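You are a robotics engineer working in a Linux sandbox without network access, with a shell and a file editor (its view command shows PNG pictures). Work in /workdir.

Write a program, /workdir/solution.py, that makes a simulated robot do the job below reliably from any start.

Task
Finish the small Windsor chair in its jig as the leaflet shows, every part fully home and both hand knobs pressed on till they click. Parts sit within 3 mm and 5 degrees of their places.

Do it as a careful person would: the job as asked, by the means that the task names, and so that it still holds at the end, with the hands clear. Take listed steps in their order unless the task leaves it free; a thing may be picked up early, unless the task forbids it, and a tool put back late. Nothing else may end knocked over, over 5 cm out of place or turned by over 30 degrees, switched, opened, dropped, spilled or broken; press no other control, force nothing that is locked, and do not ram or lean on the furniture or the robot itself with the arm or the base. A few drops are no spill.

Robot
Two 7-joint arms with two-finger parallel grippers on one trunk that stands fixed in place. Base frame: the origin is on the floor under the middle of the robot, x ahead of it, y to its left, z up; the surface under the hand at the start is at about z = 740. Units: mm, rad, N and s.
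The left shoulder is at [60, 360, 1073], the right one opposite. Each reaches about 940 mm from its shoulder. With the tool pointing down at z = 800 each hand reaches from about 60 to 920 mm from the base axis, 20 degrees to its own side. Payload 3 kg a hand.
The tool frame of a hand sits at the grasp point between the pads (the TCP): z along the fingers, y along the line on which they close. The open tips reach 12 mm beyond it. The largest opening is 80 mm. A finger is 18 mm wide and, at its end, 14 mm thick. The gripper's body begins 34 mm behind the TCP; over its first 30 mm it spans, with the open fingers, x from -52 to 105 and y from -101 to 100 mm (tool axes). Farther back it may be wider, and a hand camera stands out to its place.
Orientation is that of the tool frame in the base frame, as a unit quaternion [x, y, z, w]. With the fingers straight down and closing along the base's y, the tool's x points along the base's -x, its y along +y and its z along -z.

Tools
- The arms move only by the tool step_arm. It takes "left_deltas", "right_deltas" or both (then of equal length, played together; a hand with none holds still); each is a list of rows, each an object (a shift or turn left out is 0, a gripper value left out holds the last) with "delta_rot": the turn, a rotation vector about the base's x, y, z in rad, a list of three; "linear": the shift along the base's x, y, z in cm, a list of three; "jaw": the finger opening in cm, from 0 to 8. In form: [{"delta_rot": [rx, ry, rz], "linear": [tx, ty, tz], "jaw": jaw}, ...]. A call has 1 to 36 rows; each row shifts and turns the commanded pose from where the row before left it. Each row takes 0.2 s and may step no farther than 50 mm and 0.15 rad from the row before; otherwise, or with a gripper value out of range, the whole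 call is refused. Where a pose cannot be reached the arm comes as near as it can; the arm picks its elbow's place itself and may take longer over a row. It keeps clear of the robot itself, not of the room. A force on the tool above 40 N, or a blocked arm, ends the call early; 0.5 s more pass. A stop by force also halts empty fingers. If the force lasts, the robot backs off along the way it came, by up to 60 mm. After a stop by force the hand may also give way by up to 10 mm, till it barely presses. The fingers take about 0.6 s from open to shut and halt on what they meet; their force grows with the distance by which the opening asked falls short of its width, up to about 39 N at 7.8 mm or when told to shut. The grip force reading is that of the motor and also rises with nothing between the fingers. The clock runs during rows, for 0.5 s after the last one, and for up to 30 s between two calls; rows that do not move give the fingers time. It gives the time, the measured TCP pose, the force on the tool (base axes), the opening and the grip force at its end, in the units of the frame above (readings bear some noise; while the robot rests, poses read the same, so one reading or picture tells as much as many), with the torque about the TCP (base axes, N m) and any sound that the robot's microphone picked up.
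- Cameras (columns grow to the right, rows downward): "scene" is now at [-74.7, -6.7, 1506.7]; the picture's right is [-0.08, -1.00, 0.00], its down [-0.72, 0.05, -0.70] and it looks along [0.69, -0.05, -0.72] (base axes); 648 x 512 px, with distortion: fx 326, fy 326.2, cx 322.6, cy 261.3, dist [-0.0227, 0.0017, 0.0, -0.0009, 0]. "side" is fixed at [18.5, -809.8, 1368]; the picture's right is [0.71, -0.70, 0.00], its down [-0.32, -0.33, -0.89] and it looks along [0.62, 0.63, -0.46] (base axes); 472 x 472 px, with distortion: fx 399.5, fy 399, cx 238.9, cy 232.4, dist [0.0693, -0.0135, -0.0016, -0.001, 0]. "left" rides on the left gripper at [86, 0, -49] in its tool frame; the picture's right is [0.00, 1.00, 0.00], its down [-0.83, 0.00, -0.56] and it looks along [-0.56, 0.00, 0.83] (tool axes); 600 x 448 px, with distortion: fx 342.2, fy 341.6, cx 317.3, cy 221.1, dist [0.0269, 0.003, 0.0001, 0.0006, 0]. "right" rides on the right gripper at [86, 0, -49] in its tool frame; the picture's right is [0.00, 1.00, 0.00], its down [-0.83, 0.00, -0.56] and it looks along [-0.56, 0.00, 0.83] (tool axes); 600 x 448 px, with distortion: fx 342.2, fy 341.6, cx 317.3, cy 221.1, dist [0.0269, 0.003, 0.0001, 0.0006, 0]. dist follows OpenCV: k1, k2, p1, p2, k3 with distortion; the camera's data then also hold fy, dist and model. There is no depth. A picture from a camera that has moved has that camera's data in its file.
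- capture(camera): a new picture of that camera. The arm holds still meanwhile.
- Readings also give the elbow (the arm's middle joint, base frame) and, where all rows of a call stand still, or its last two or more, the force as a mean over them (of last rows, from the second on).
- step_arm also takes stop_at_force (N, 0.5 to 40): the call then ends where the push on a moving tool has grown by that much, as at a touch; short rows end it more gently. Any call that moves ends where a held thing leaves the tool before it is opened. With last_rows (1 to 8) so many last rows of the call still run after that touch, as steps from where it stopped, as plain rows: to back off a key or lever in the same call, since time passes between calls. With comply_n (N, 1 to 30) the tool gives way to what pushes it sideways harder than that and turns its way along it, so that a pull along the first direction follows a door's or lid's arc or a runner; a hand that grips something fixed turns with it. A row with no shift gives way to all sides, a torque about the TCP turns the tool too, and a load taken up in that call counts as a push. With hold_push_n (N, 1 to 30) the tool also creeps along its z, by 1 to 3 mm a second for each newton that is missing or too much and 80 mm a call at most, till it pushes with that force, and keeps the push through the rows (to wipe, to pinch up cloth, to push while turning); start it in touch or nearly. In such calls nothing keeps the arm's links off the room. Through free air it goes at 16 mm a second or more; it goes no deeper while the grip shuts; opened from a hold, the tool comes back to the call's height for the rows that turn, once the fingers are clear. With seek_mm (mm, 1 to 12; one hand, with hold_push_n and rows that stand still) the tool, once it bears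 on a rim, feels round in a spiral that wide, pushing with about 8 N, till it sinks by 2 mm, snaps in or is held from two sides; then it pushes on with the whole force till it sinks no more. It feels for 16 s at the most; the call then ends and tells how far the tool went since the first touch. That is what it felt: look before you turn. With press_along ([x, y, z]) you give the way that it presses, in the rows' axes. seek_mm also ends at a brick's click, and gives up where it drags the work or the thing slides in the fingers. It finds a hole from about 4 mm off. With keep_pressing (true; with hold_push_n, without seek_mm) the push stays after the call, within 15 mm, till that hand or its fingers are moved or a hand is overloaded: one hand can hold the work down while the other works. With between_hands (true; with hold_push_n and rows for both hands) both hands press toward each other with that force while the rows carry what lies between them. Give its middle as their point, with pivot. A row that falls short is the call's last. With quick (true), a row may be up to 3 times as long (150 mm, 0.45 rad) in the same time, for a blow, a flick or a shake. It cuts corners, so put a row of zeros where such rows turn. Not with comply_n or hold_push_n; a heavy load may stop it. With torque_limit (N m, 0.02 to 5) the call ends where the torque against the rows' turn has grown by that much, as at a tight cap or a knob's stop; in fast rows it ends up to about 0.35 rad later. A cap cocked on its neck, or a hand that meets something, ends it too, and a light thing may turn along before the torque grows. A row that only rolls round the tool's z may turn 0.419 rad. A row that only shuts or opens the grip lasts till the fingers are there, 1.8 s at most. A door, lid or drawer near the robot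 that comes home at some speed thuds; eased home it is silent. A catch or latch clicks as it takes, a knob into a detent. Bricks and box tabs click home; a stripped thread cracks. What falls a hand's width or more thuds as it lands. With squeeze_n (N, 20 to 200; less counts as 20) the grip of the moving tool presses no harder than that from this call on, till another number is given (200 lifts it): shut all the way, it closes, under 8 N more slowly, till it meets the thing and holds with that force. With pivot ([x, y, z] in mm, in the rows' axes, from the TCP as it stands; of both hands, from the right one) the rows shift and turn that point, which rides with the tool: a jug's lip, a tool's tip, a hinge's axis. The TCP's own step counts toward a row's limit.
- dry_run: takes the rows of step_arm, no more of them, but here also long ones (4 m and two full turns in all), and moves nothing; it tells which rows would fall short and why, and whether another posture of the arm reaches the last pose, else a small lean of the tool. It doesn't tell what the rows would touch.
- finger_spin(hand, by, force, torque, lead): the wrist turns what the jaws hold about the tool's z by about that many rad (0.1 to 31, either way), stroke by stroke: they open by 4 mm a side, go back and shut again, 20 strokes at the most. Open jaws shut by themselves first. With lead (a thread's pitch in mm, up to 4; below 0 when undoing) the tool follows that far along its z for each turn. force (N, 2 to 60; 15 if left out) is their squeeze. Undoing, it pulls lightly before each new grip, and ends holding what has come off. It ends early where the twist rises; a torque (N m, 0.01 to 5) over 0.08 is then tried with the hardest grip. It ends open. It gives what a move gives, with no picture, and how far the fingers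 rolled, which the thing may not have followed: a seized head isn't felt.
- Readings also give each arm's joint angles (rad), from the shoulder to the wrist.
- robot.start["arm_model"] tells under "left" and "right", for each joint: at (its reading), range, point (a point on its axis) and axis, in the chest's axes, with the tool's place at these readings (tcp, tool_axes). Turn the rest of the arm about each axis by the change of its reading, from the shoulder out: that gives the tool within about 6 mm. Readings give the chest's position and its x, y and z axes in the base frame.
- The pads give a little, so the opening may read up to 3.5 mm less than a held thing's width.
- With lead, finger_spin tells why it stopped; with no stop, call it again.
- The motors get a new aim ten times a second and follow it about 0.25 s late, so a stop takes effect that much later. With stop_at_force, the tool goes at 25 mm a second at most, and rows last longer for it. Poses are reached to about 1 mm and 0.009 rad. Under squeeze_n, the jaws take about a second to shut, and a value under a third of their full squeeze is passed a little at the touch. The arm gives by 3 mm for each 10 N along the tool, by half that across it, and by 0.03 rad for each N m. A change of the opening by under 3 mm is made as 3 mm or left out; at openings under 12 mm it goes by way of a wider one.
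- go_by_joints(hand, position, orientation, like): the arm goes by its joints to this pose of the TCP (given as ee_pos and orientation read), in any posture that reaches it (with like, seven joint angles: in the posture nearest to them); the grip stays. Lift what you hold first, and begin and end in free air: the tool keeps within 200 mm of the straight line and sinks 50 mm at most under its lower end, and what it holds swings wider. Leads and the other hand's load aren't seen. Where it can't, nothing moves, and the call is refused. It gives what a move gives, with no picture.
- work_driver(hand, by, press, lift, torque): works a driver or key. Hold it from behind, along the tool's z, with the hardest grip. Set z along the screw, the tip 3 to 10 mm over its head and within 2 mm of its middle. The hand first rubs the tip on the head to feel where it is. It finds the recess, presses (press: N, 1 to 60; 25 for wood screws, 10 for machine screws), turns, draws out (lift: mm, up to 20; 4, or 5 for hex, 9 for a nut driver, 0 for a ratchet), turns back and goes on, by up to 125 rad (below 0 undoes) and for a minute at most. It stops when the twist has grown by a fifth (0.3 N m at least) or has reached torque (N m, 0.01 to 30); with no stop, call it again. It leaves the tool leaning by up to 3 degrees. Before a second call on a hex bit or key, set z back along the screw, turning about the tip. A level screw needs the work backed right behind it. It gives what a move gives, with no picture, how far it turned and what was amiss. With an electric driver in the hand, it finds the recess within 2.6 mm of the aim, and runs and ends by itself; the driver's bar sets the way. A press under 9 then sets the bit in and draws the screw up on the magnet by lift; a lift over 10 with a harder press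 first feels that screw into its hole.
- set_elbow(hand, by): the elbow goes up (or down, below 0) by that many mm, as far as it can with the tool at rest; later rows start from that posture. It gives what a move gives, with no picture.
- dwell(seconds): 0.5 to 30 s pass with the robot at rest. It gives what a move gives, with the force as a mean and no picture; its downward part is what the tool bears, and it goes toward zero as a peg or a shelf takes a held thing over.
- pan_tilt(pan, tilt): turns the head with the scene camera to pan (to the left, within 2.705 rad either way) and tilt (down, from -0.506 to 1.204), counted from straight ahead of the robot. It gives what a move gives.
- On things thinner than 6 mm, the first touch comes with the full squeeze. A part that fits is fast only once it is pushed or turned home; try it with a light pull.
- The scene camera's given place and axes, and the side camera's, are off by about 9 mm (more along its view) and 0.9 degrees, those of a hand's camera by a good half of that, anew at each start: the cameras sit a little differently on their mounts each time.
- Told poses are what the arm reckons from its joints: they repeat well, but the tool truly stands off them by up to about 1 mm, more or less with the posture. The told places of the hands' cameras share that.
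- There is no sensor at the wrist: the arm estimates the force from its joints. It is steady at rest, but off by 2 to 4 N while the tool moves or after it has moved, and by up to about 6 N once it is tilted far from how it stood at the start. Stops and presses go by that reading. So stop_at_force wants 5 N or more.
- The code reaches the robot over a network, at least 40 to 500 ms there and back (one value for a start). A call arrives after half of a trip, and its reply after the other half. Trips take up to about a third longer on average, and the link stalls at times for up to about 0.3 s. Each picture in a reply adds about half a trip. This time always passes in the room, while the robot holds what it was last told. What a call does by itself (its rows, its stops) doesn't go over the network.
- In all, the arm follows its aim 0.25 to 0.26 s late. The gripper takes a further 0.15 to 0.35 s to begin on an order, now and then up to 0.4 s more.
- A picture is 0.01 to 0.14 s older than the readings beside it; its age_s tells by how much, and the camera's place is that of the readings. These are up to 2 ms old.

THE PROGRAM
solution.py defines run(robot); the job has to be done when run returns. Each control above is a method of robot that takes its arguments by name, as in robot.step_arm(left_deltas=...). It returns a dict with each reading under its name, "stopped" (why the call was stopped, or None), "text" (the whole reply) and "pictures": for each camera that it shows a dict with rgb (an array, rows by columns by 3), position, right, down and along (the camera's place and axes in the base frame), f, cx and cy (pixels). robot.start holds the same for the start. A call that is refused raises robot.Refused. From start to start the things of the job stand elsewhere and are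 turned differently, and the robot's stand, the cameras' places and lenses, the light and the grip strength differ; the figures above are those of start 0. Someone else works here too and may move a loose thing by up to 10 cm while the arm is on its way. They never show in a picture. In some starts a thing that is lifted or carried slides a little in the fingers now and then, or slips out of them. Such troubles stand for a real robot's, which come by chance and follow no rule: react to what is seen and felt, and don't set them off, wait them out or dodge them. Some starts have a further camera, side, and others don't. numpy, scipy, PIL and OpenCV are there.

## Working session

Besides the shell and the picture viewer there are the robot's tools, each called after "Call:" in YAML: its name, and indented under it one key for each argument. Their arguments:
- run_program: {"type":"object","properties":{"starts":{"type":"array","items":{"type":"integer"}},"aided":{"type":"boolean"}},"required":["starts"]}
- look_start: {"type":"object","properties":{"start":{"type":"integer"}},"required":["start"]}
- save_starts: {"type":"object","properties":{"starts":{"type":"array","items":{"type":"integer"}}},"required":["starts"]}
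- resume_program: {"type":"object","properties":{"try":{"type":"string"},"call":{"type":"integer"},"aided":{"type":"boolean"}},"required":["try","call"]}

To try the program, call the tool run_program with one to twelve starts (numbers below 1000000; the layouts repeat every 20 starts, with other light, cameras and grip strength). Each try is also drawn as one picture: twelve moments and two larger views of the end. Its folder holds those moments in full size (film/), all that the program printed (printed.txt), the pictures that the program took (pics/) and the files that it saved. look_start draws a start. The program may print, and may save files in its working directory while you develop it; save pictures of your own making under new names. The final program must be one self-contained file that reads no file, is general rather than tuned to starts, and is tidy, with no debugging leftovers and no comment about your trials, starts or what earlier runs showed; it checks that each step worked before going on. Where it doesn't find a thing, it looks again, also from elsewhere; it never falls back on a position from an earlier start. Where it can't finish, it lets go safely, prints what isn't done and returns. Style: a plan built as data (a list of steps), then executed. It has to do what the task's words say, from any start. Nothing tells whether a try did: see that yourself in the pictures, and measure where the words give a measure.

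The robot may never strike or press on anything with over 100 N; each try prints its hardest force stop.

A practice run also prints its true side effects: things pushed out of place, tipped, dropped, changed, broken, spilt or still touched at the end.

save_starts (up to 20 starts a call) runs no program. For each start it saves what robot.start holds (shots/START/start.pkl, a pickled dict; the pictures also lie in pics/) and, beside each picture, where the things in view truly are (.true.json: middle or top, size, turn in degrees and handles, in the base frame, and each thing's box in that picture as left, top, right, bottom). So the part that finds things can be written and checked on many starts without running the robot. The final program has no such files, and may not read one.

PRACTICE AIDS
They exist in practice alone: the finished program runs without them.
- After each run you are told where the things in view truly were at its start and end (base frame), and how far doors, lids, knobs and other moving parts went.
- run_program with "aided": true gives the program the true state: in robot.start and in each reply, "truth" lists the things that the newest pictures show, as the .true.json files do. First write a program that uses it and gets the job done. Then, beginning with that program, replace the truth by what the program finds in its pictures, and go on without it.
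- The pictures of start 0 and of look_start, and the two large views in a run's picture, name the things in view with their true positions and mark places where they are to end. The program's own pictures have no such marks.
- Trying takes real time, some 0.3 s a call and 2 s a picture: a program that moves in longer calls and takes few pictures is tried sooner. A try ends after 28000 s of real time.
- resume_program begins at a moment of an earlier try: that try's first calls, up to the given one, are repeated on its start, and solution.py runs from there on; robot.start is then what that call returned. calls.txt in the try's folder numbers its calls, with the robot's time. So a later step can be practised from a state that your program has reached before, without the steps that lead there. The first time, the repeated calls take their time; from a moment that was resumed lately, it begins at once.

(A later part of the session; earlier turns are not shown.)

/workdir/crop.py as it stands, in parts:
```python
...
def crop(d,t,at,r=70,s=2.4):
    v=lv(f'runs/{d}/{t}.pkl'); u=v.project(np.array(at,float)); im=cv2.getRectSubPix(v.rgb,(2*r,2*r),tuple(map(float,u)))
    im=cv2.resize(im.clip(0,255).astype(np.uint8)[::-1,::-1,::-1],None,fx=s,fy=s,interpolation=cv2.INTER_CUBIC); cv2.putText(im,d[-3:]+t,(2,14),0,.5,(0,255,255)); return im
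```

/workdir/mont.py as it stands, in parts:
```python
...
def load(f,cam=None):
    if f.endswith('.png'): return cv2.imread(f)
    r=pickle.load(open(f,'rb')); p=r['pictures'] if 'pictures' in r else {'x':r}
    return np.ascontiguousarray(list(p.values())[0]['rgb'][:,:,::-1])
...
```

View /workdir/v.png

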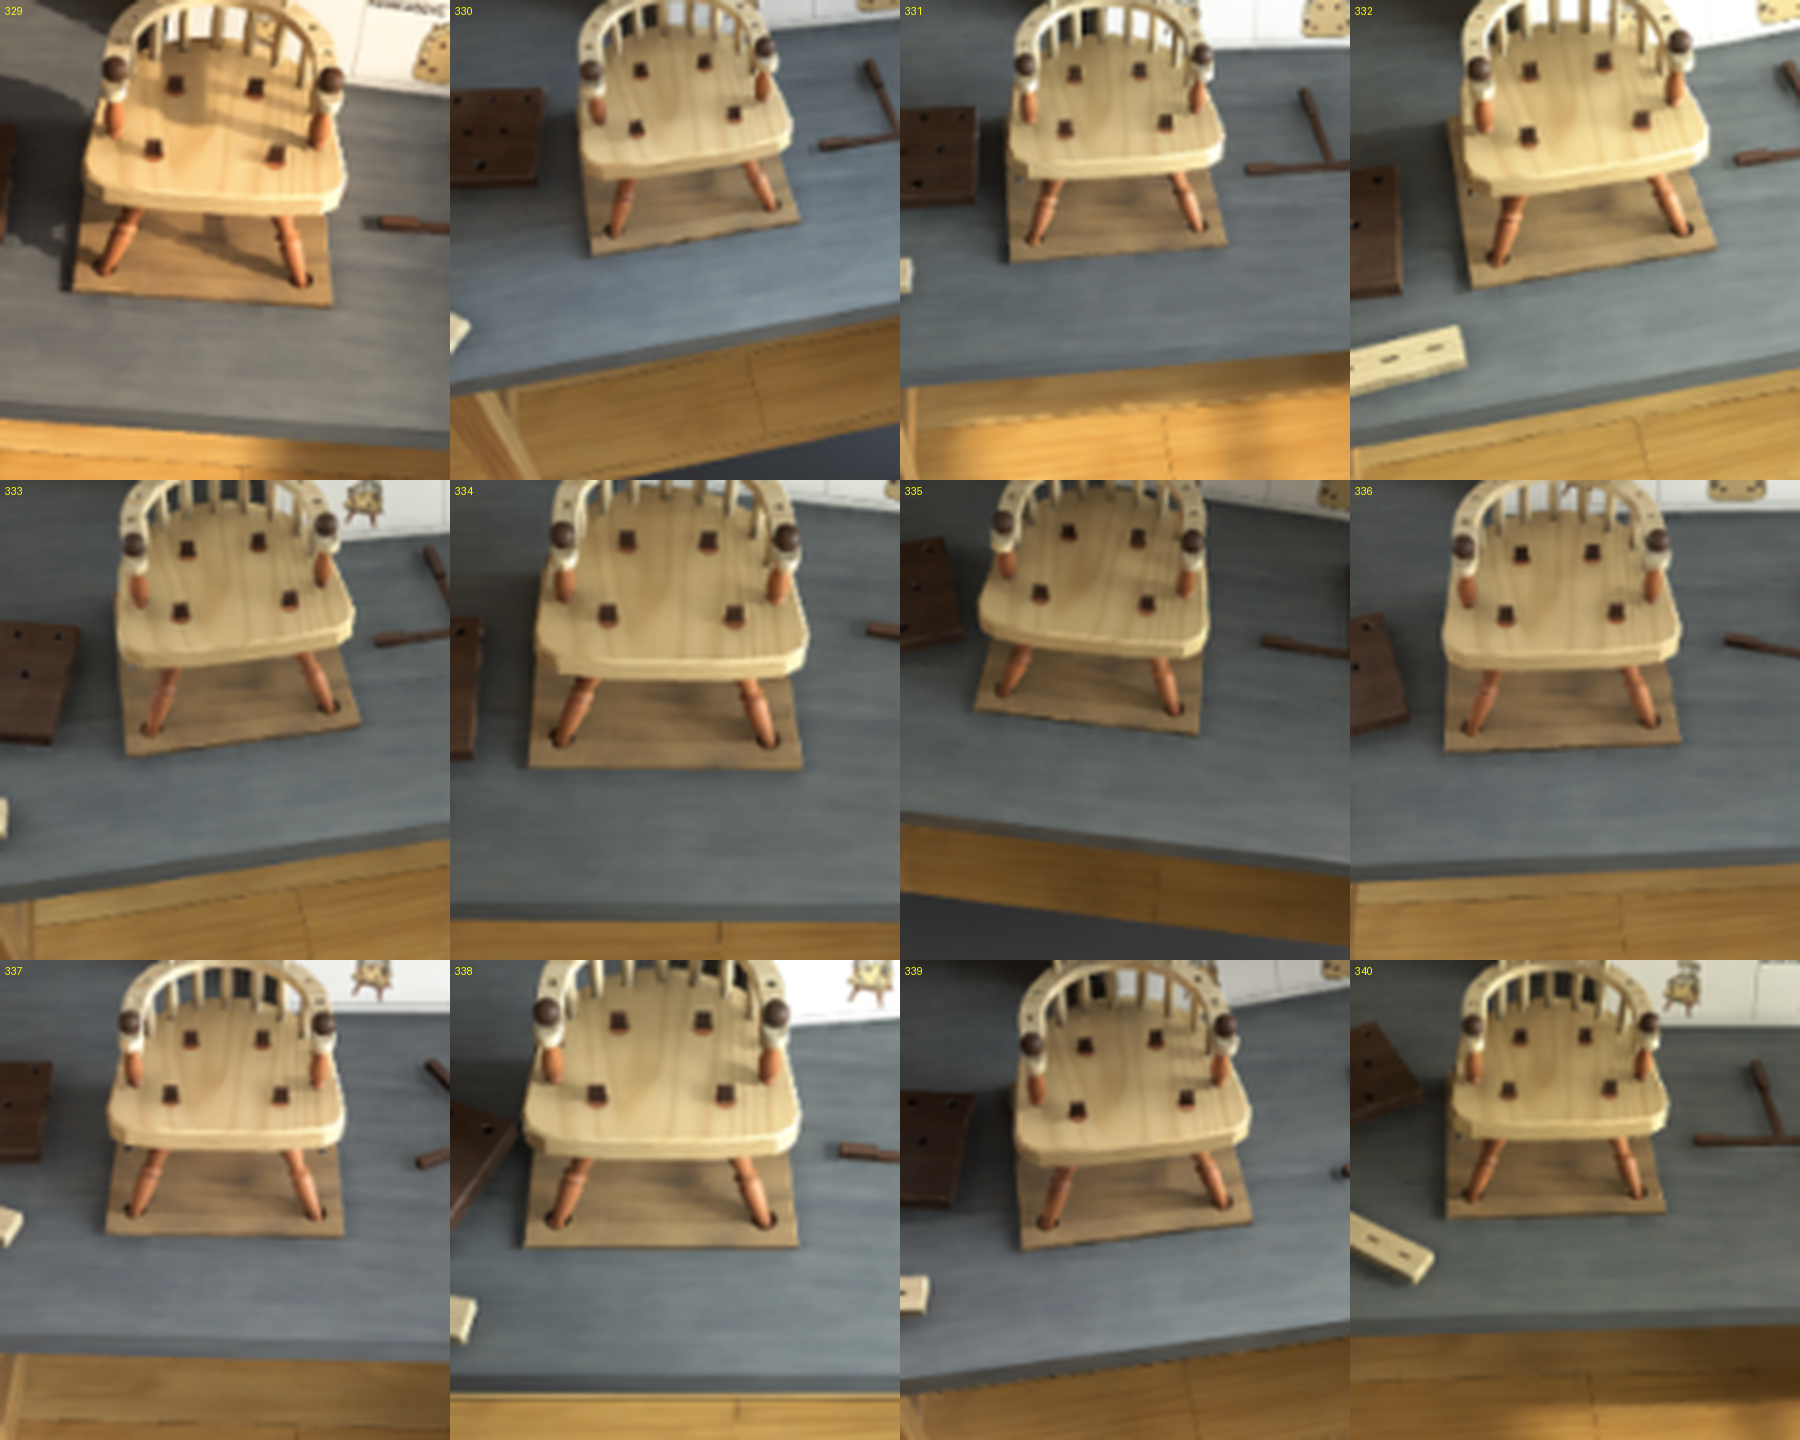

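Call:
run_program:
  starts: [341,342,343,344,345,346,347,348]

```text
start 341: the program ran to its end; ended at 959 s after 703 calls; force stops 0; side effects: none; picture: runs/047_start341/film.png
truly, at the start (base frame, mm): long spindle middle [665.0, 351.0, 835.0], turned -89.0 degrees; long spindle middle [666.0, 305.0, 835.0], turned -89.0 degrees; long spindle middle [666.0, 261.0, 835.0], turned -89.0 degrees; long spindle middle [667.0, 215.0, 835.0], turned -89.0 degrees; long spindle middle [667.0, 171.0, 835.0], turned -89.0 degrees; short spindle middle [610.0, 327.0, 789.0], turned -89.0 degrees; short spindle middle [611.0, 282.0, 789.0], turned -89.0 degrees; short spindle middle [611.0, 237.0, 789.0], turned -89.0 degrees; short spindle middle [612.0, 192.0, 789.0], turned -89.0 degrees; arm post middle [556.0, 304.0, 793.0], turned -89.0 degrees; arm post middle [557.0, 214.0, 793.0], turned -89.0 degrees; bent arm rail middle [585.0, -377.0, 752.0], turned 79.0 degrees; curved crest rail middle [390.0, -434.0, 755.0], turned 19.0 degrees; walnut leg wedge middle [419.0, 331.0, 759.0], turned -118.0 degrees; walnut leg wedge middle [401.0, 295.0, 759.0], turned -118.0 degrees; walnut leg wedge middle [382.0, 260.0, 759.0], turned -118.0 degrees
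truly, at the end (base frame, mm): long spindle middle [596.0, 7.0, 946.0], turned -116.0 degrees; long spindle middle [611.0, -20.0, 946.0], turned -159.0 degrees; long spindle middle [617.0, -50.0, 946.0], turned 179.0 degrees; long spindle middle [611.0, -80.0, 946.0], turned 156.0 degrees; long spindle middle [596.0, -106.0, 946.0], turned -72.0 degrees; short spindle middle [568.0, -128.0, 900.0], turned 26.0 degrees; short spindle middle [568.0, 28.0, 900.0], turned -3.0 degrees; short spindle middle [534.0, -138.0, 900.0], turned -178.0 degrees; arm post middle [492.0, 38.0, 904.0], turned -121.0 degrees; arm post middle [492.0, -138.0, 904.0], turned -99.0 degrees; bent arm rail middle [550.0, -50.0, 937.0], turned -90.0 degrees; curved crest rail middle [599.0, -49.0, 1035.0], turned -90.0 degrees; walnut leg wedge middle [554.0, -86.0, 877.0], turned -90.0 degrees; walnut leg wedge middle [554.0, -14.0, 877.0], turned -90.0 degrees; walnut leg wedge middle [470.0, -102.0, 878.0], turned -90.0 degrees; walnut leg wedge middle [470.0, 2.0, 878.0], turned -90.0 degrees
arm rail: the arm rail isn't where it was
The chair is finished.

start 342: the program ran to its end; ended at 846 s after 673 calls; force stops 0; side effects: none; picture: runs/047_start342/film.png
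truly, at the start (base frame, mm): long spindle middle [618.0, 315.0, 835.0], turned -78.0 degrees; long spindle middle [627.0, 271.0, 835.0], turned -78.0 degrees; long spindle middle [636.0, 227.0, 835.0], turned -78.0 degrees; long spindle middle [645.0, 183.0, 835.0], turned -78.0 degrees; long spindle middle [654.0, 139.0, 835.0], turned -78.0 degrees; short spindle middle [569.0, 282.0, 789.0], turned -78.0 degrees; short spindle middle [578.0, 238.0, 789.0], turned -78.0 degrees; short spindle middle [587.0, 194.0, 789.0], turned -78.0 degrees; short spindle middle [596.0, 150.0, 789.0], turned -78.0 degrees; arm post middle [519.0, 249.0, 793.0], turned -78.0 degrees; arm post middle [538.0, 161.0, 793.0], turned -78.0 degrees; bent arm rail middle [645.0, -367.0, 758.0], turned -88.0 degrees; curved crest rail middle [462.0, -278.0, 755.0], turned 37.0 degrees; walnut leg wedge middle [407.0, 96.0, 759.0], turned -103.0 degrees; walnut hand knob middle [465.0, -386.0, 748.0], turned 39.0 degrees; walnut hand knob middle [414.0, -390.0, 748.0], turned -5.0 degrees
truly, at the end (base frame, mm): long spindle middle [661.0, -80.0, 946.0], turned -140.0 degrees; long spindle middle [666.0, -50.0, 946.0], turned -119.0 degrees; long spindle middle [661.0, -20.0, 946.0], turned -93.0 degrees; long spindle middle [646.0, 6.0, 946.0], turned -91.0 degrees; long spindle middle [646.0, -107.0, 946.0], turned -60.0 degrees; short spindle middle [618.0, -129.0, 900.0], turned 32.0 degrees; short spindle middle [618.0, 28.0, 900.0], turned 0.0 degrees; short spindle middle [584.0, -138.0, 900.0], turned -5.0 degrees; arm post middle [542.0, 38.0, 905.0], turned -97.0 degrees; arm post middle [542.0, -138.0, 905.0], turned -67.0 degrees; bent arm rail middle [599.0, -50.0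, 937.0], turned -90.0 degrees; curved crest rail middle [648.0, -50.0, 1035.0], turned -90.0 degrees; walnut leg wedge middle [520.0, 2.0, 878.0], turned -90.0 degrees; walnut leg wedge middle [520.0, -102.0, 878.0], turned -90.0 degrees; walnut leg wedge middle [604.0, -86.0, 877.0], turned -90.0 degrees; walnut hand knob middle [542.0, -139.0, 952.0], turned 61.0 degrees
The chair is finished.

start 343: the program ran to its end; ended at 1195 s after 680 calls; force stops 0; side effects: none; picture: runs/047_start343/film.png
truly, at the start (base frame, mm): long spindle middle [631.0, 404.0, 835.0], turned -104.0 degrees; long spindle middle [621.0, 360.0, 835.0], turned -104.0 degrees; long spindle middle [610.0, 316.0, 835.0], turned -104.0 degrees; long spindle middle [600.0, 272.0, 835.0], turned -104.0 degrees; long spindle middle [589.0, 229.0, 835.0], turned -104.0 degrees; short spindle middle [573.0, 395.0, 789.0], turned -104.0 degrees; short spindle middle [562.0, 351.0, 789.0], turned -104.0 degrees; short spindle middle [551.0, 307.0, 789.0], turned -104.0 degrees; short spindle middle [541.0, 264.0, 789.0], turned -104.0 degrees; arm post middle [514.0, 386.0, 793.0], turned -104.0 degrees; arm post middle [493.0, 298.0, 793.0], turned -104.0 degrees; bent arm rail middle [580.0, -308.0, 749.0], turned 1.0 degrees; curved crest rail middle [388.0, -166.0, 755.0], turned -97.0 degrees; walnut leg wedge middle [355.0, 427.0, 759.0], turned -76.0 degrees; walnut leg wedge middle [365.0, 389.0, 759.0], turned -76.0 degrees; walnut leg wedge middle [374.0, 350.0, 759.0], turned -76.0 degrees
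truly, at the end (base frame, mm): long spindle middle [595.0, 107.0, 946.0], turned -144.0 degrees; long spindle middle [611.0, 80.0, 946.0], turned -164.0 degrees; long spindle middle [616.0, 50.0, 946.0], turned -179.0 degrees; long spindle middle [611.0, 20.0, 946.0], turned 160.0 degrees; long spindle middle [595.0, -7.0, 946.0], turned -152.0 degrees; short spindle middle [568.0, -28.0, 900.0], turned 35.0 degrees; short spindle middle [568.0, 128.0, 900.0], turned -27.0 degrees; short spindle middle [534.0, 138.0, 900.0], turned -121.0 degrees; short spindle middle [534.0, -38.0, 900.0], turned -39.0 degrees; arm post middle [492.0, 138.0, 905.0], turned -137.0 degrees; arm post middle [492.0, -38.0, 904.0], turned -158.0 degrees; bent arm rail middle [549.0, 50.0, 937.0], turned -90.0 degrees; curved crest rail middle [598.0, 50.0, 1035.0], turned -90.0 degrees; walnut leg wedge middle [470.0, 102.0, 878.0], turned -90.0 degrees; walnut leg wedge middle [470.0, -2.0, 878.0], turned -90.0 degrees; walnut leg wedge middle [554.0, 86.0, 877.0], turned -90.0 degrees
The chair is finished.

start 344: the program ran to its end; ended at 1003 s after 737 calls; force stops 0; side effects: none; picture: runs/047_start344/film.png
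truly, at the start (base frame, mm): long spindle middle [750.0, 253.0, 835.0], turned -88.0 degrees; long spindle middle [751.0, 208.0, 835.0], turned -88.0 degrees; long spindle middle [753.0, 163.0, 835.0], turned -88.0 degrees; long spindle middle [754.0, 118.0, 835.0], turned -88.0 degrees; long spindle middle [755.0, 73.0, 835.0], turned -88.0 degrees; short spindle middle [696.0, 229.0, 789.0], turned -88.0 degrees; short spindle middle [697.0, 184.0, 789.0], turned -88.0 degrees; short spindle middle [698.0, 139.0, 789.0], turned -88.0 degrees; short spindle middle [700.0, 94.0, 789.0], turned -88.0 degrees; arm post middle [641.0, 205.0, 793.0], turned -88.0 degrees; arm post middle [644.0, 115.0, 793.0], turned -88.0 degrees; bent arm rail middle [749.0, -403.0, 749.0], turned 92.0 degrees; curved crest rail middle [522.0, -421.0, 755.0], turned 30.0 degrees; walnut leg wedge middle [539.0, 115.0, 759.0], turned -102.0 degrees; walnut leg wedge middle [531.0, 76.0, 759.0], turned -102.0 degrees; walnut leg wedge middle [523.0, 37.0, 759.0], turned -102.0 degrees
truly, at the end (base frame, mm): long spindle middle [745.0, -94.0, 946.0], turned -108.0 degrees; long spindle middle [760.0, -120.0, 946.0], turned -167.0 degrees; long spindle middle [766.0, -150.0, 946.0], turned 179.0 degrees; long spindle middle [760.0, -180.0, 946.0], turned 155.0 degrees; long spindle middle [745.0, -207.0, 946.0], turned -111.0 degrees; short spindle middle [717.0, -72.0, 900.0], turned -41.0 degrees; short spindle middle [684.0, -63.0, 900.0], turned -120.0 degrees; short spindle middle [684.0, -238.0, 900.0], turned -136.0 degrees; short spindle middle [718.0, -229.0, 900.0], turned -111.0 degrees; arm post middle [642.0, -62.0, 904.0], turned -109.0 degrees; arm post middle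 [641.0, -238.0, 904.0], turned -117.0 degrees; bent arm rail middle [699.0, -150.0, 937.0], turned -90.0 degrees; curved crest rail middle [748.0, -149.0, 1035.0], turned -90.0 degrees; walnut leg wedge middle [620.0, -99.0, 878.0], turned -89.0 degrees; walnut leg wedge middle [620.0, -202.0, 878.0], turned -90.0 degrees; walnut leg wedge middle [703.0, -114.0, 877.0], turned -90.0 degrees
The chair is finished.

start 345: the program ran to its end; ended at 983 s after 689 calls; force stops 0; side effects: none; picture: runs/047_start345/film.png
truly, at the start (base frame, mm): long spindle middle [638.0, 184.0, 835.0], turned -112.0 degrees; long spindle middle [621.0, 142.0, 835.0], turned -112.0 degrees; long spindle middle [605.0, 101.0, 835.0], turned -112.0 degrees; long spindle middle [588.0, 59.0, 835.0], turned -112.0 degrees; long spindle middle [571.0, 17.0, 835.0], turned -112.0 degrees; short spindle middle [579.0, 184.0, 789.0], turned -112.0 degrees; short spindle middle [562.0, 142.0, 789.0], turned -112.0 degrees; short spindle middle [545.0, 100.0, 789.0], turned -112.0 degrees; short spindle middle [528.0, 58.0, 789.0], turned -112.0 degrees; arm post middle [519.0, 183.0, 793.0], turned -112.0 degrees; arm post middle [486.0, 100.0, 793.0], turned -112.0 degrees; bent arm rail middle [547.0, -473.0, 754.0], turned -90.0 degrees; curved crest rail middle [386.0, -453.0, 755.0], turned -114.0 degrees; walnut leg wedge middle [336.0, 229.0, 759.0], turned -80.0 degrees; walnut leg wedge middle [343.0, 190.0, 759.0], turned -80.0 degrees; walnut leg wedge middle [350.0, 150.0, 759.0], turned -80.0 degrees
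truly, at the end (base frame, mm): long spindle middle [546.0, -93.0, 946.0], turned -139.0 degrees; long spindle middle [561.0, -120.0, 946.0], turned -159.0 degrees; long spindle middle [566.0, -150.0, 946.0], turned 180.0 degrees; long spindle middle [561.0, -180.0, 946.0], turned 156.0 degrees; long spindle middle [546.0, -207.0, 946.0], turned -171.0 degrees; short spindle middle [518.0, -229.0, 900.0], turned 30.0 degrees; short spindle middle [518.0, -72.0, 900.0], turned -10.0 degrees; short spindle middle [484.0, -62.0, 900.0], turned -119.0 degrees; short spindle middle [484.0, -238.0, 900.0], turned -39.0 degrees; arm post middle [442.0, -62.0, 904.0], turned -130.0 degrees; arm post middle [442.0, -238.0, 904.0], turned -101.0 degrees; bent arm rail middle [499.0, -150.0, 937.0], turned -90.0 degrees; curved crest rail middle [549.0, -150.0, 1035.0], turned -89.0 degrees; walnut leg wedge middle [420.0, -98.0, 878.0], turned -90.0 degrees; walnut leg wedge middle [420.0, -202.0, 878.0], turned -90.0 degrees; walnut leg wedge middle [504.0, -114.0, 877.0], turned -90.0 degrees
The chair is finished.

start 346: the program ran to its end; ended at 1026 s after 767 calls; force stops 0; side effects: none; picture: runs/047_start346/film.png
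truly, at the start (base frame, mm): long spindle middle [807.0, 186.0, 835.0], turned -115.0 degrees; long spindle middle [789.0, 145.0, 835.0], turned -115.0 degrees; long spindle middle [770.0, 104.0, 835.0], turned -115.0 degrees; long spindle middle [751.0, 64.0, 835.0], turned -115.0 degrees; long spindle middle [732.0, 23.0, 835.0], turned -115.0 degrees; short spindle middle [748.0, 189.0, 789.0], turned -115.0 degrees; short spindle middle [729.0, 148.0, 789.0], turned -115.0 degrees; short spindle middle [710.0, 107.0, 789.0], turned -115.0 degrees; short spindle middle [692.0, 66.0, 789.0], turned -115.0 degrees; arm post middle [689.0, 191.0, 793.0], turned -115.0 degrees; arm post middle [651.0, 110.0, 793.0], turned -115.0 degrees; bent arm rail middle [764.0, -442.0, 751.0], turned 7.0 degrees; curved crest rail middle [551.0, -445.0, 755.0], turned -79.0 degrees; walnut leg wedge middle [532.0, 200.0, 759.0], turned -100.0 degrees; walnut leg wedge middle [525.0, 160.0, 759.0], turned -100.0 degrees; walnut leg wedge middle [519.0, 121.0, 759.0], turned -100.0 degrees
truly, at the end (base frame, mm): long spindle middle [745.0, -94.0, 946.0], turned -125.0 degrees; long spindle middle [760.0, -120.0, 946.0], turned -177.0 degrees; long spindle middle [766.0, -150.0, 946.0], turned 154.0 degrees; long spindle middle [760.0, -180.0, 946.0], turned 129.0 degrees; long spindle middle [745.0, -207.0, 946.0], turned -133.0 degrees; short spindle middle [718.0, -72.0, 900.0], turned -42.0 degrees; short spindle middle [684.0, -62.0, 900.0], turned -122.0 degrees; short spindle middle [683.0, -238.0, 900.0], turned -135.0 degrees; short spindle middle [717.0, -229.0, 900.0], turned -6.0 degrees; arm post middle [642.0, -62.0, 904.0], turned -141.0 degrees; arm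 post middle [641.0, -238.0, 904.0], turned -147.0 degrees; bent arm rail middle [699.0, -150.0, 937.0], turned -90.0 degrees; curved crest rail middle [748.0, -150.0, 1035.0], turned -90.0 degrees; walnut leg wedge middle [619.0, -98.0, 878.0], turned -90.0 degrees; walnut leg wedge middle [619.0, -202.0, 878.0], turned -89.0 degrees; walnut leg wedge middle [703.0, -114.0, 877.0], turned -90.0 degrees
crest rail: the crest rail can't be got between the fingers
The chair is finished.

start 347: the program ran to its end; ended at 1148 s after 688 calls; force stops 0; side effects: none; picture: runs/047_start347/film.png
truly, at the start (base frame, mm): long spindle middle [715.0, 430.0, 835.0], turned -66.0 degrees; long spindle middle [734.0, 389.0, 835.0], turned -66.0 degrees; long spindle middle [752.0, 348.0, 835.0], turned -66.0 degrees; long spindle middle [771.0, 307.0, 835.0], turned -66.0 degrees; long spindle middle [789.0, 266.0, 835.0], turned -66.0 degrees; short spindle middle [675.0, 387.0, 789.0], turned -66.0 degrees; short spindle middle [693.0, 346.0, 789.0], turned -66.0 degrees; short spindle middle [712.0, 305.0, 789.0], turned -66.0 degrees; short spindle middle [730.0, 264.0, 789.0], turned -66.0 degrees; arm post middle [634.0, 343.0, 793.0], turned -66.0 degrees; arm post middle [671.0, 261.0, 793.0], turned -66.0 degrees; bent arm rail middle [604.0, -256.0, 758.0], turned -83.0 degrees; curved crest rail middle [441.0, -39.0, 755.0], turned 127.0 degrees; walnut leg wedge middle [499.0, 359.0, 759.0], turned -109.0 degrees; walnut leg wedge middle [486.0, 322.0, 759.0], turned -109.0 degrees; walnut leg wedge middle [473.0, 284.0, 759.0], turned -109.0 degrees
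truly, at the end (base frame, mm): long spindle middle [711.0, 20.0, 946.0], turned -134.0 degrees; long spindle middle [716.0, 50.0, 946.0], turned -114.0 degrees; long spindle middle [711.0, 80.0, 946.0], turned -93.0 degrees; long spindle middle [696.0, 107.0, 946.0], turned -82.0 degrees; long spindle middle [696.0, -7.0, 946.0], turned -53.0 degrees; short spindle middle [668.0, -29.0, 900.0], turned 33.0 degrees; short spindle middle [668.0, 128.0, 900.0], turned 6.0 degrees; short spindle middle [634.0, 138.0, 900.0], turned -107.0 degrees; arm post middle [592.0, -39.0, 905.0], turned -95.0 degrees; arm post middle [592.0, 138.0, 905.0], turned -121.0 degrees; bent arm rail middle [649.0, 50.0, 937.0], turned -90.0 degrees; curved crest rail middle [699.0, 50.0, 1035.0], turned -90.0 degrees; walnut leg wedge middle [654.0, 14.0, 877.0], turned -90.0 degrees; walnut leg wedge middle [654.0, 86.0, 877.0], turned -90.0 degrees; walnut leg wedge middle [570.0, -2.0, 878.0], turned -90.0 degrees; walnut leg wedge middle [570.0, 102.0, 877.0], turned -90.0 degrees
The chair is finished.

start 348: the program ran to its end; ended at 1091 s after 709 calls; force stops 0; side effects: none; picture: runs/047_start348/film.png
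truly, at the start (base frame, mm): long spindle middle [558.0, 395.0, 835.0], turned -83.0 degrees; long spindle middle [564.0, 351.0, 835.0], turned -83.0 degrees; long spindle middle [570.0, 306.0, 835.0], turned -83.0 degrees; long spindle middle [576.0, 261.0, 835.0], turned -83.0 degrees; long spindle middle [582.0, 217.0, 835.0], turned -83.0 degrees; short spindle middle [507.0, 366.0, 789.0], turned -83.0 degrees; short spindle middle [513.0, 321.0, 789.0], turned -83.0 degrees; short spindle middle [518.0, 277.0, 789.0], turned -83.0 degrees; short spindle middle [524.0, 232.0, 789.0], turned -83.0 degrees; arm post middle [455.0, 336.0, 793.0], turned -83.0 degrees; arm post middle [467.0, 247.0, 793.0], turned -83.0 degrees; bent arm rail middle [613.0, -265.0, 749.0], turned 95.0 degrees; curved crest rail middle [391.0, -397.0, 755.0], turned 3.0 degrees; walnut hand knob middle [336.0, -16.0, 748.0], turned 84.0 degrees; walnut hand knob middle [406.0, -191.0, 748.0], turned 20.0 degrees; small windsor chair middle [531.0, 0.0, 808.0], turned -90.0 degrees
truly, at the end (base frame, mm): long spindle middle [595.0, 57.0, 946.0], turned -116.0 degrees; long spindle middle [611.0, 30.0, 946.0], turned -158.0 degrees; long spindle middle [616.0, 0.0, 946.0], turned 178.0 degrees; long spindle middle [611.0, -30.0, 946.0], turned 161.0 degrees; long spindle middle [596.0, -56.0, 946.0], turned -73.0 degrees; short spindle middle [568.0, -78.0, 900.0], turned 36.0 degrees; short spindle middle [568.0, 79.0, 900.0], turned -29.0 degrees; short spindle middle [534.0, 88.0, 900.0], turned -115.0 degrees; short spindle middle [534.0, -88.0, 900.0], turned -41.0 degrees; arm post middle [492.0, 88.0, 904.0], turned -100.0 degrees; arm post middle [492.0, -88.0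, 904.0], turned -95.0 degrees; bent arm rail middle [549.0, 0.0, 937.0], turned -90.0 degrees; curved crest rail middle [598.0, 1.0, 1035.0], turned -90.0 degrees; walnut leg wedge middle [470.0, -52.0, 878.0], turned -90.0 degrees; walnut leg wedge middle [554.0, 36.0, 877.0], turned -90.0 degrees; walnut hand knob middle [492.0, -88.0, 952.0], turned 77.0 degrees
The chair is finished.
```

```bash
cd /workdir; python - <<'E'
from PIL import Image, ImageDraw
import glob, json, numpy as np
seats={341:(512,-50),342:(562,-50),343:(512,50),344:(662,-150),345:(462,-150),346:(662,-150),347:(612,50),348:(512,0)}
W=Image.new('RGB',(1800,2*480))
for i,(n,(x,y)) in enumerate(seats.items()):
    im=Image.open(sorted(glob.glob(f'runs/047_start{n}/film/*.png'))[-1]).convert('RGB')
    c=json.load(open(f'runs/047_start{n}/pics/000_scene.json'))
    d=np.array([x+40,y,1020.])-c['position']; z=d@c['along']; s=im.size[0]/648
    u=(c['cx']+c['f']*(d@c['right'])/z)*s; v=(c['cy']+c['f']*(d@c['down'])/z)*s
    cr=im.crop((int(u-75*s),int(v-80*s),int(u+75*s),int(v+80*s))).resize((450,480),Image.LANCZOS); ImageDraw.Draw(cr).text((5,5),str(n),fill=(255,255,0))
    W.paste(cr,(450*(i%4),480*(i//4)))
W.save('v.png')
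E
cmp solution.py runs/047_start341/solution.py && cmp solution.py sol_046.py && echo same; head -30 solution.py; tail -32 solution.py
```

```text
same
"""Finishes the small Windsor chair in its jig, in the order that the leaflet shows."""
import copy
import heapq
from contextlib import suppress
from dataclasses import dataclass, replace
from functools import cache, cached_property, partial
from itertools import islice, product

import cv2
import numpy as np
from scipy import fft, ndimage
from scipy.optimize import least_squares
from scipy.spatial import Delaunay, cKDTree
from scipy.spatial.transform import Rotation

X, Y, Z = np.eye(3)


# ---------------------------------------------------------------- poses

def unit(v):
    v = np.asarray(v, float)
    return v / np.maximum(np.linalg.norm(v, axis=-1, keepdims=True), 1e-12)


def turn(rotvec):
    return Rotation.from_rotvec(rotvec).as_matrix()


def about(axis, degrees):
            except Trouble as trouble:
                print(f"{step.name}: {trouble}")
        raise Hopeless(f"{step.name} failed {TRIES} times")

    def let_down(self):
        """Lowers what is still held till it rests on something, and lets go."""
        for hand in self.hands:
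            if hand.load:
                hand.feel((BENCH - hand.pose.p[2]) * Z, np.inf)
                hand.release(hand.load.width + 14)

    def withdraw(self):
        """Puts down what is still held and takes both hands clear."""
        parking = [partial(self.park, hand) for hand in sorted(self.hands, key=lambda hand: hand is not self.worker)]
        for action in [self.put_back, self.let_down] + parking:
            try:
                action()
            except Trouble as trouble:
                print(f"While withdrawing: {trouble}")


def run(robot):
    joiner, left = Joiner(robot), list(PLAN)
    try:
        joiner.survey()
        while left:
            joiner.do(left[0])
            left.pop(0)
    except Exception as reason:
        print(f"Stopped: {reason}")
    joiner.withdraw()
    print("Not done: " + ", ".join(step.name for step in left) if left else "The chair is finished.")
```

View /workdir/v.png

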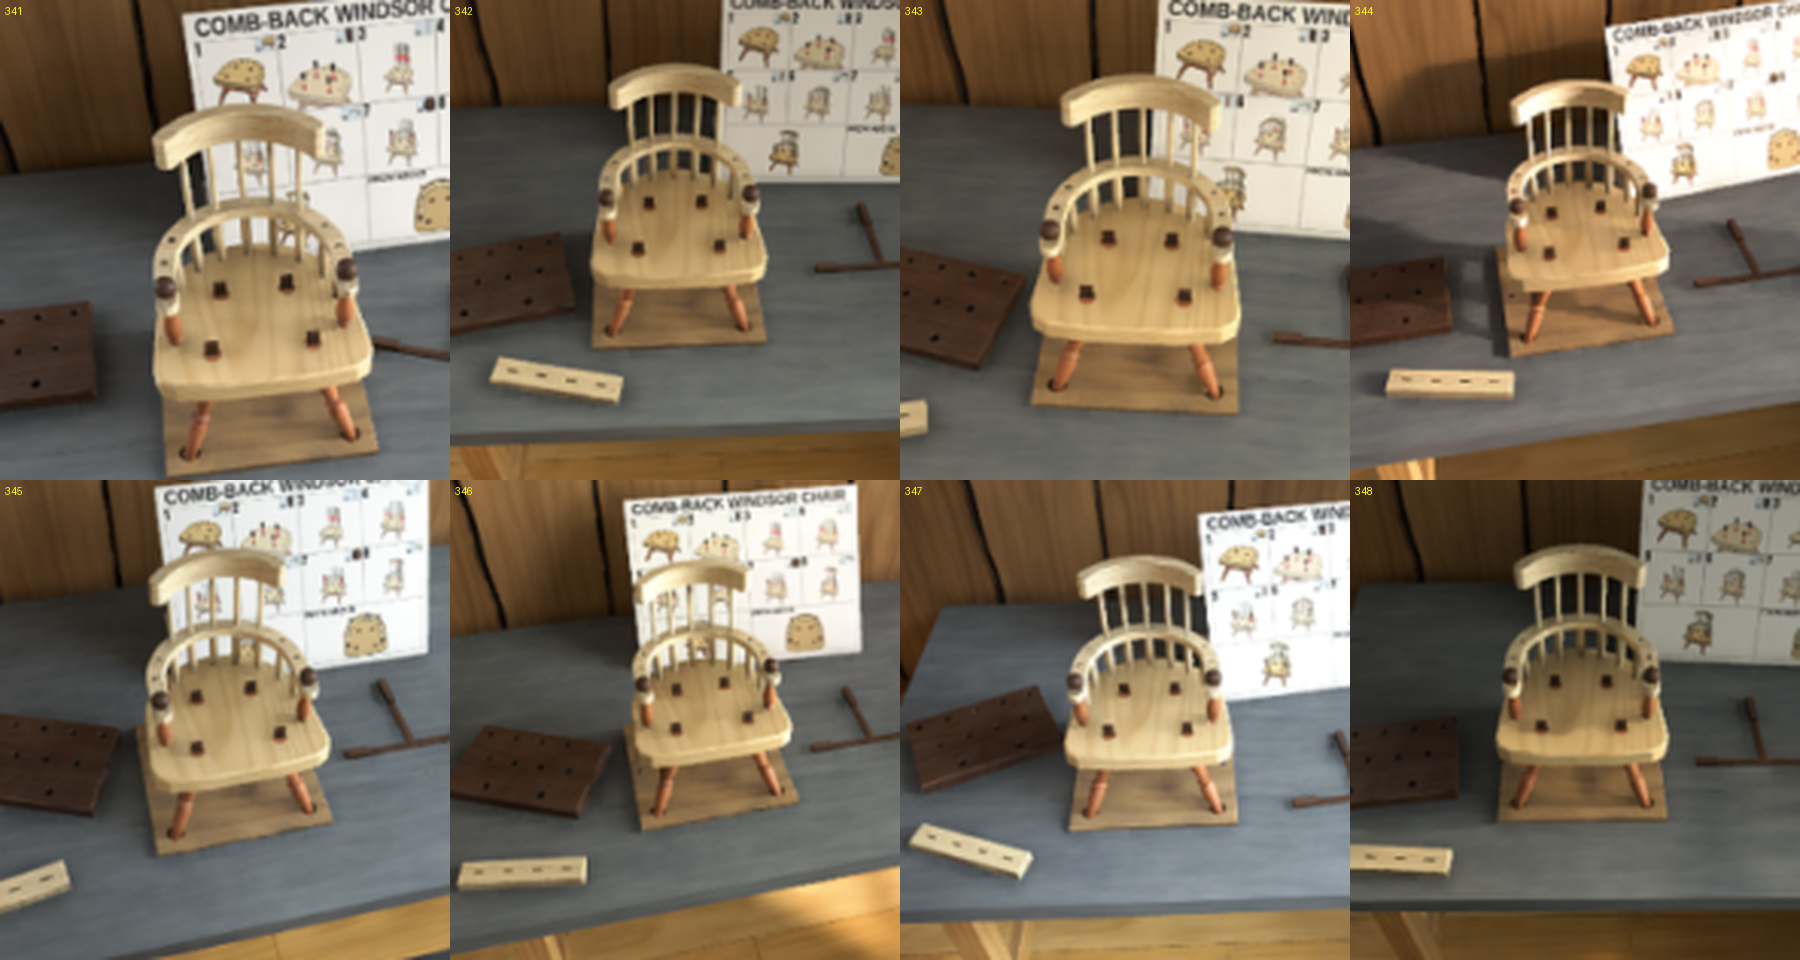

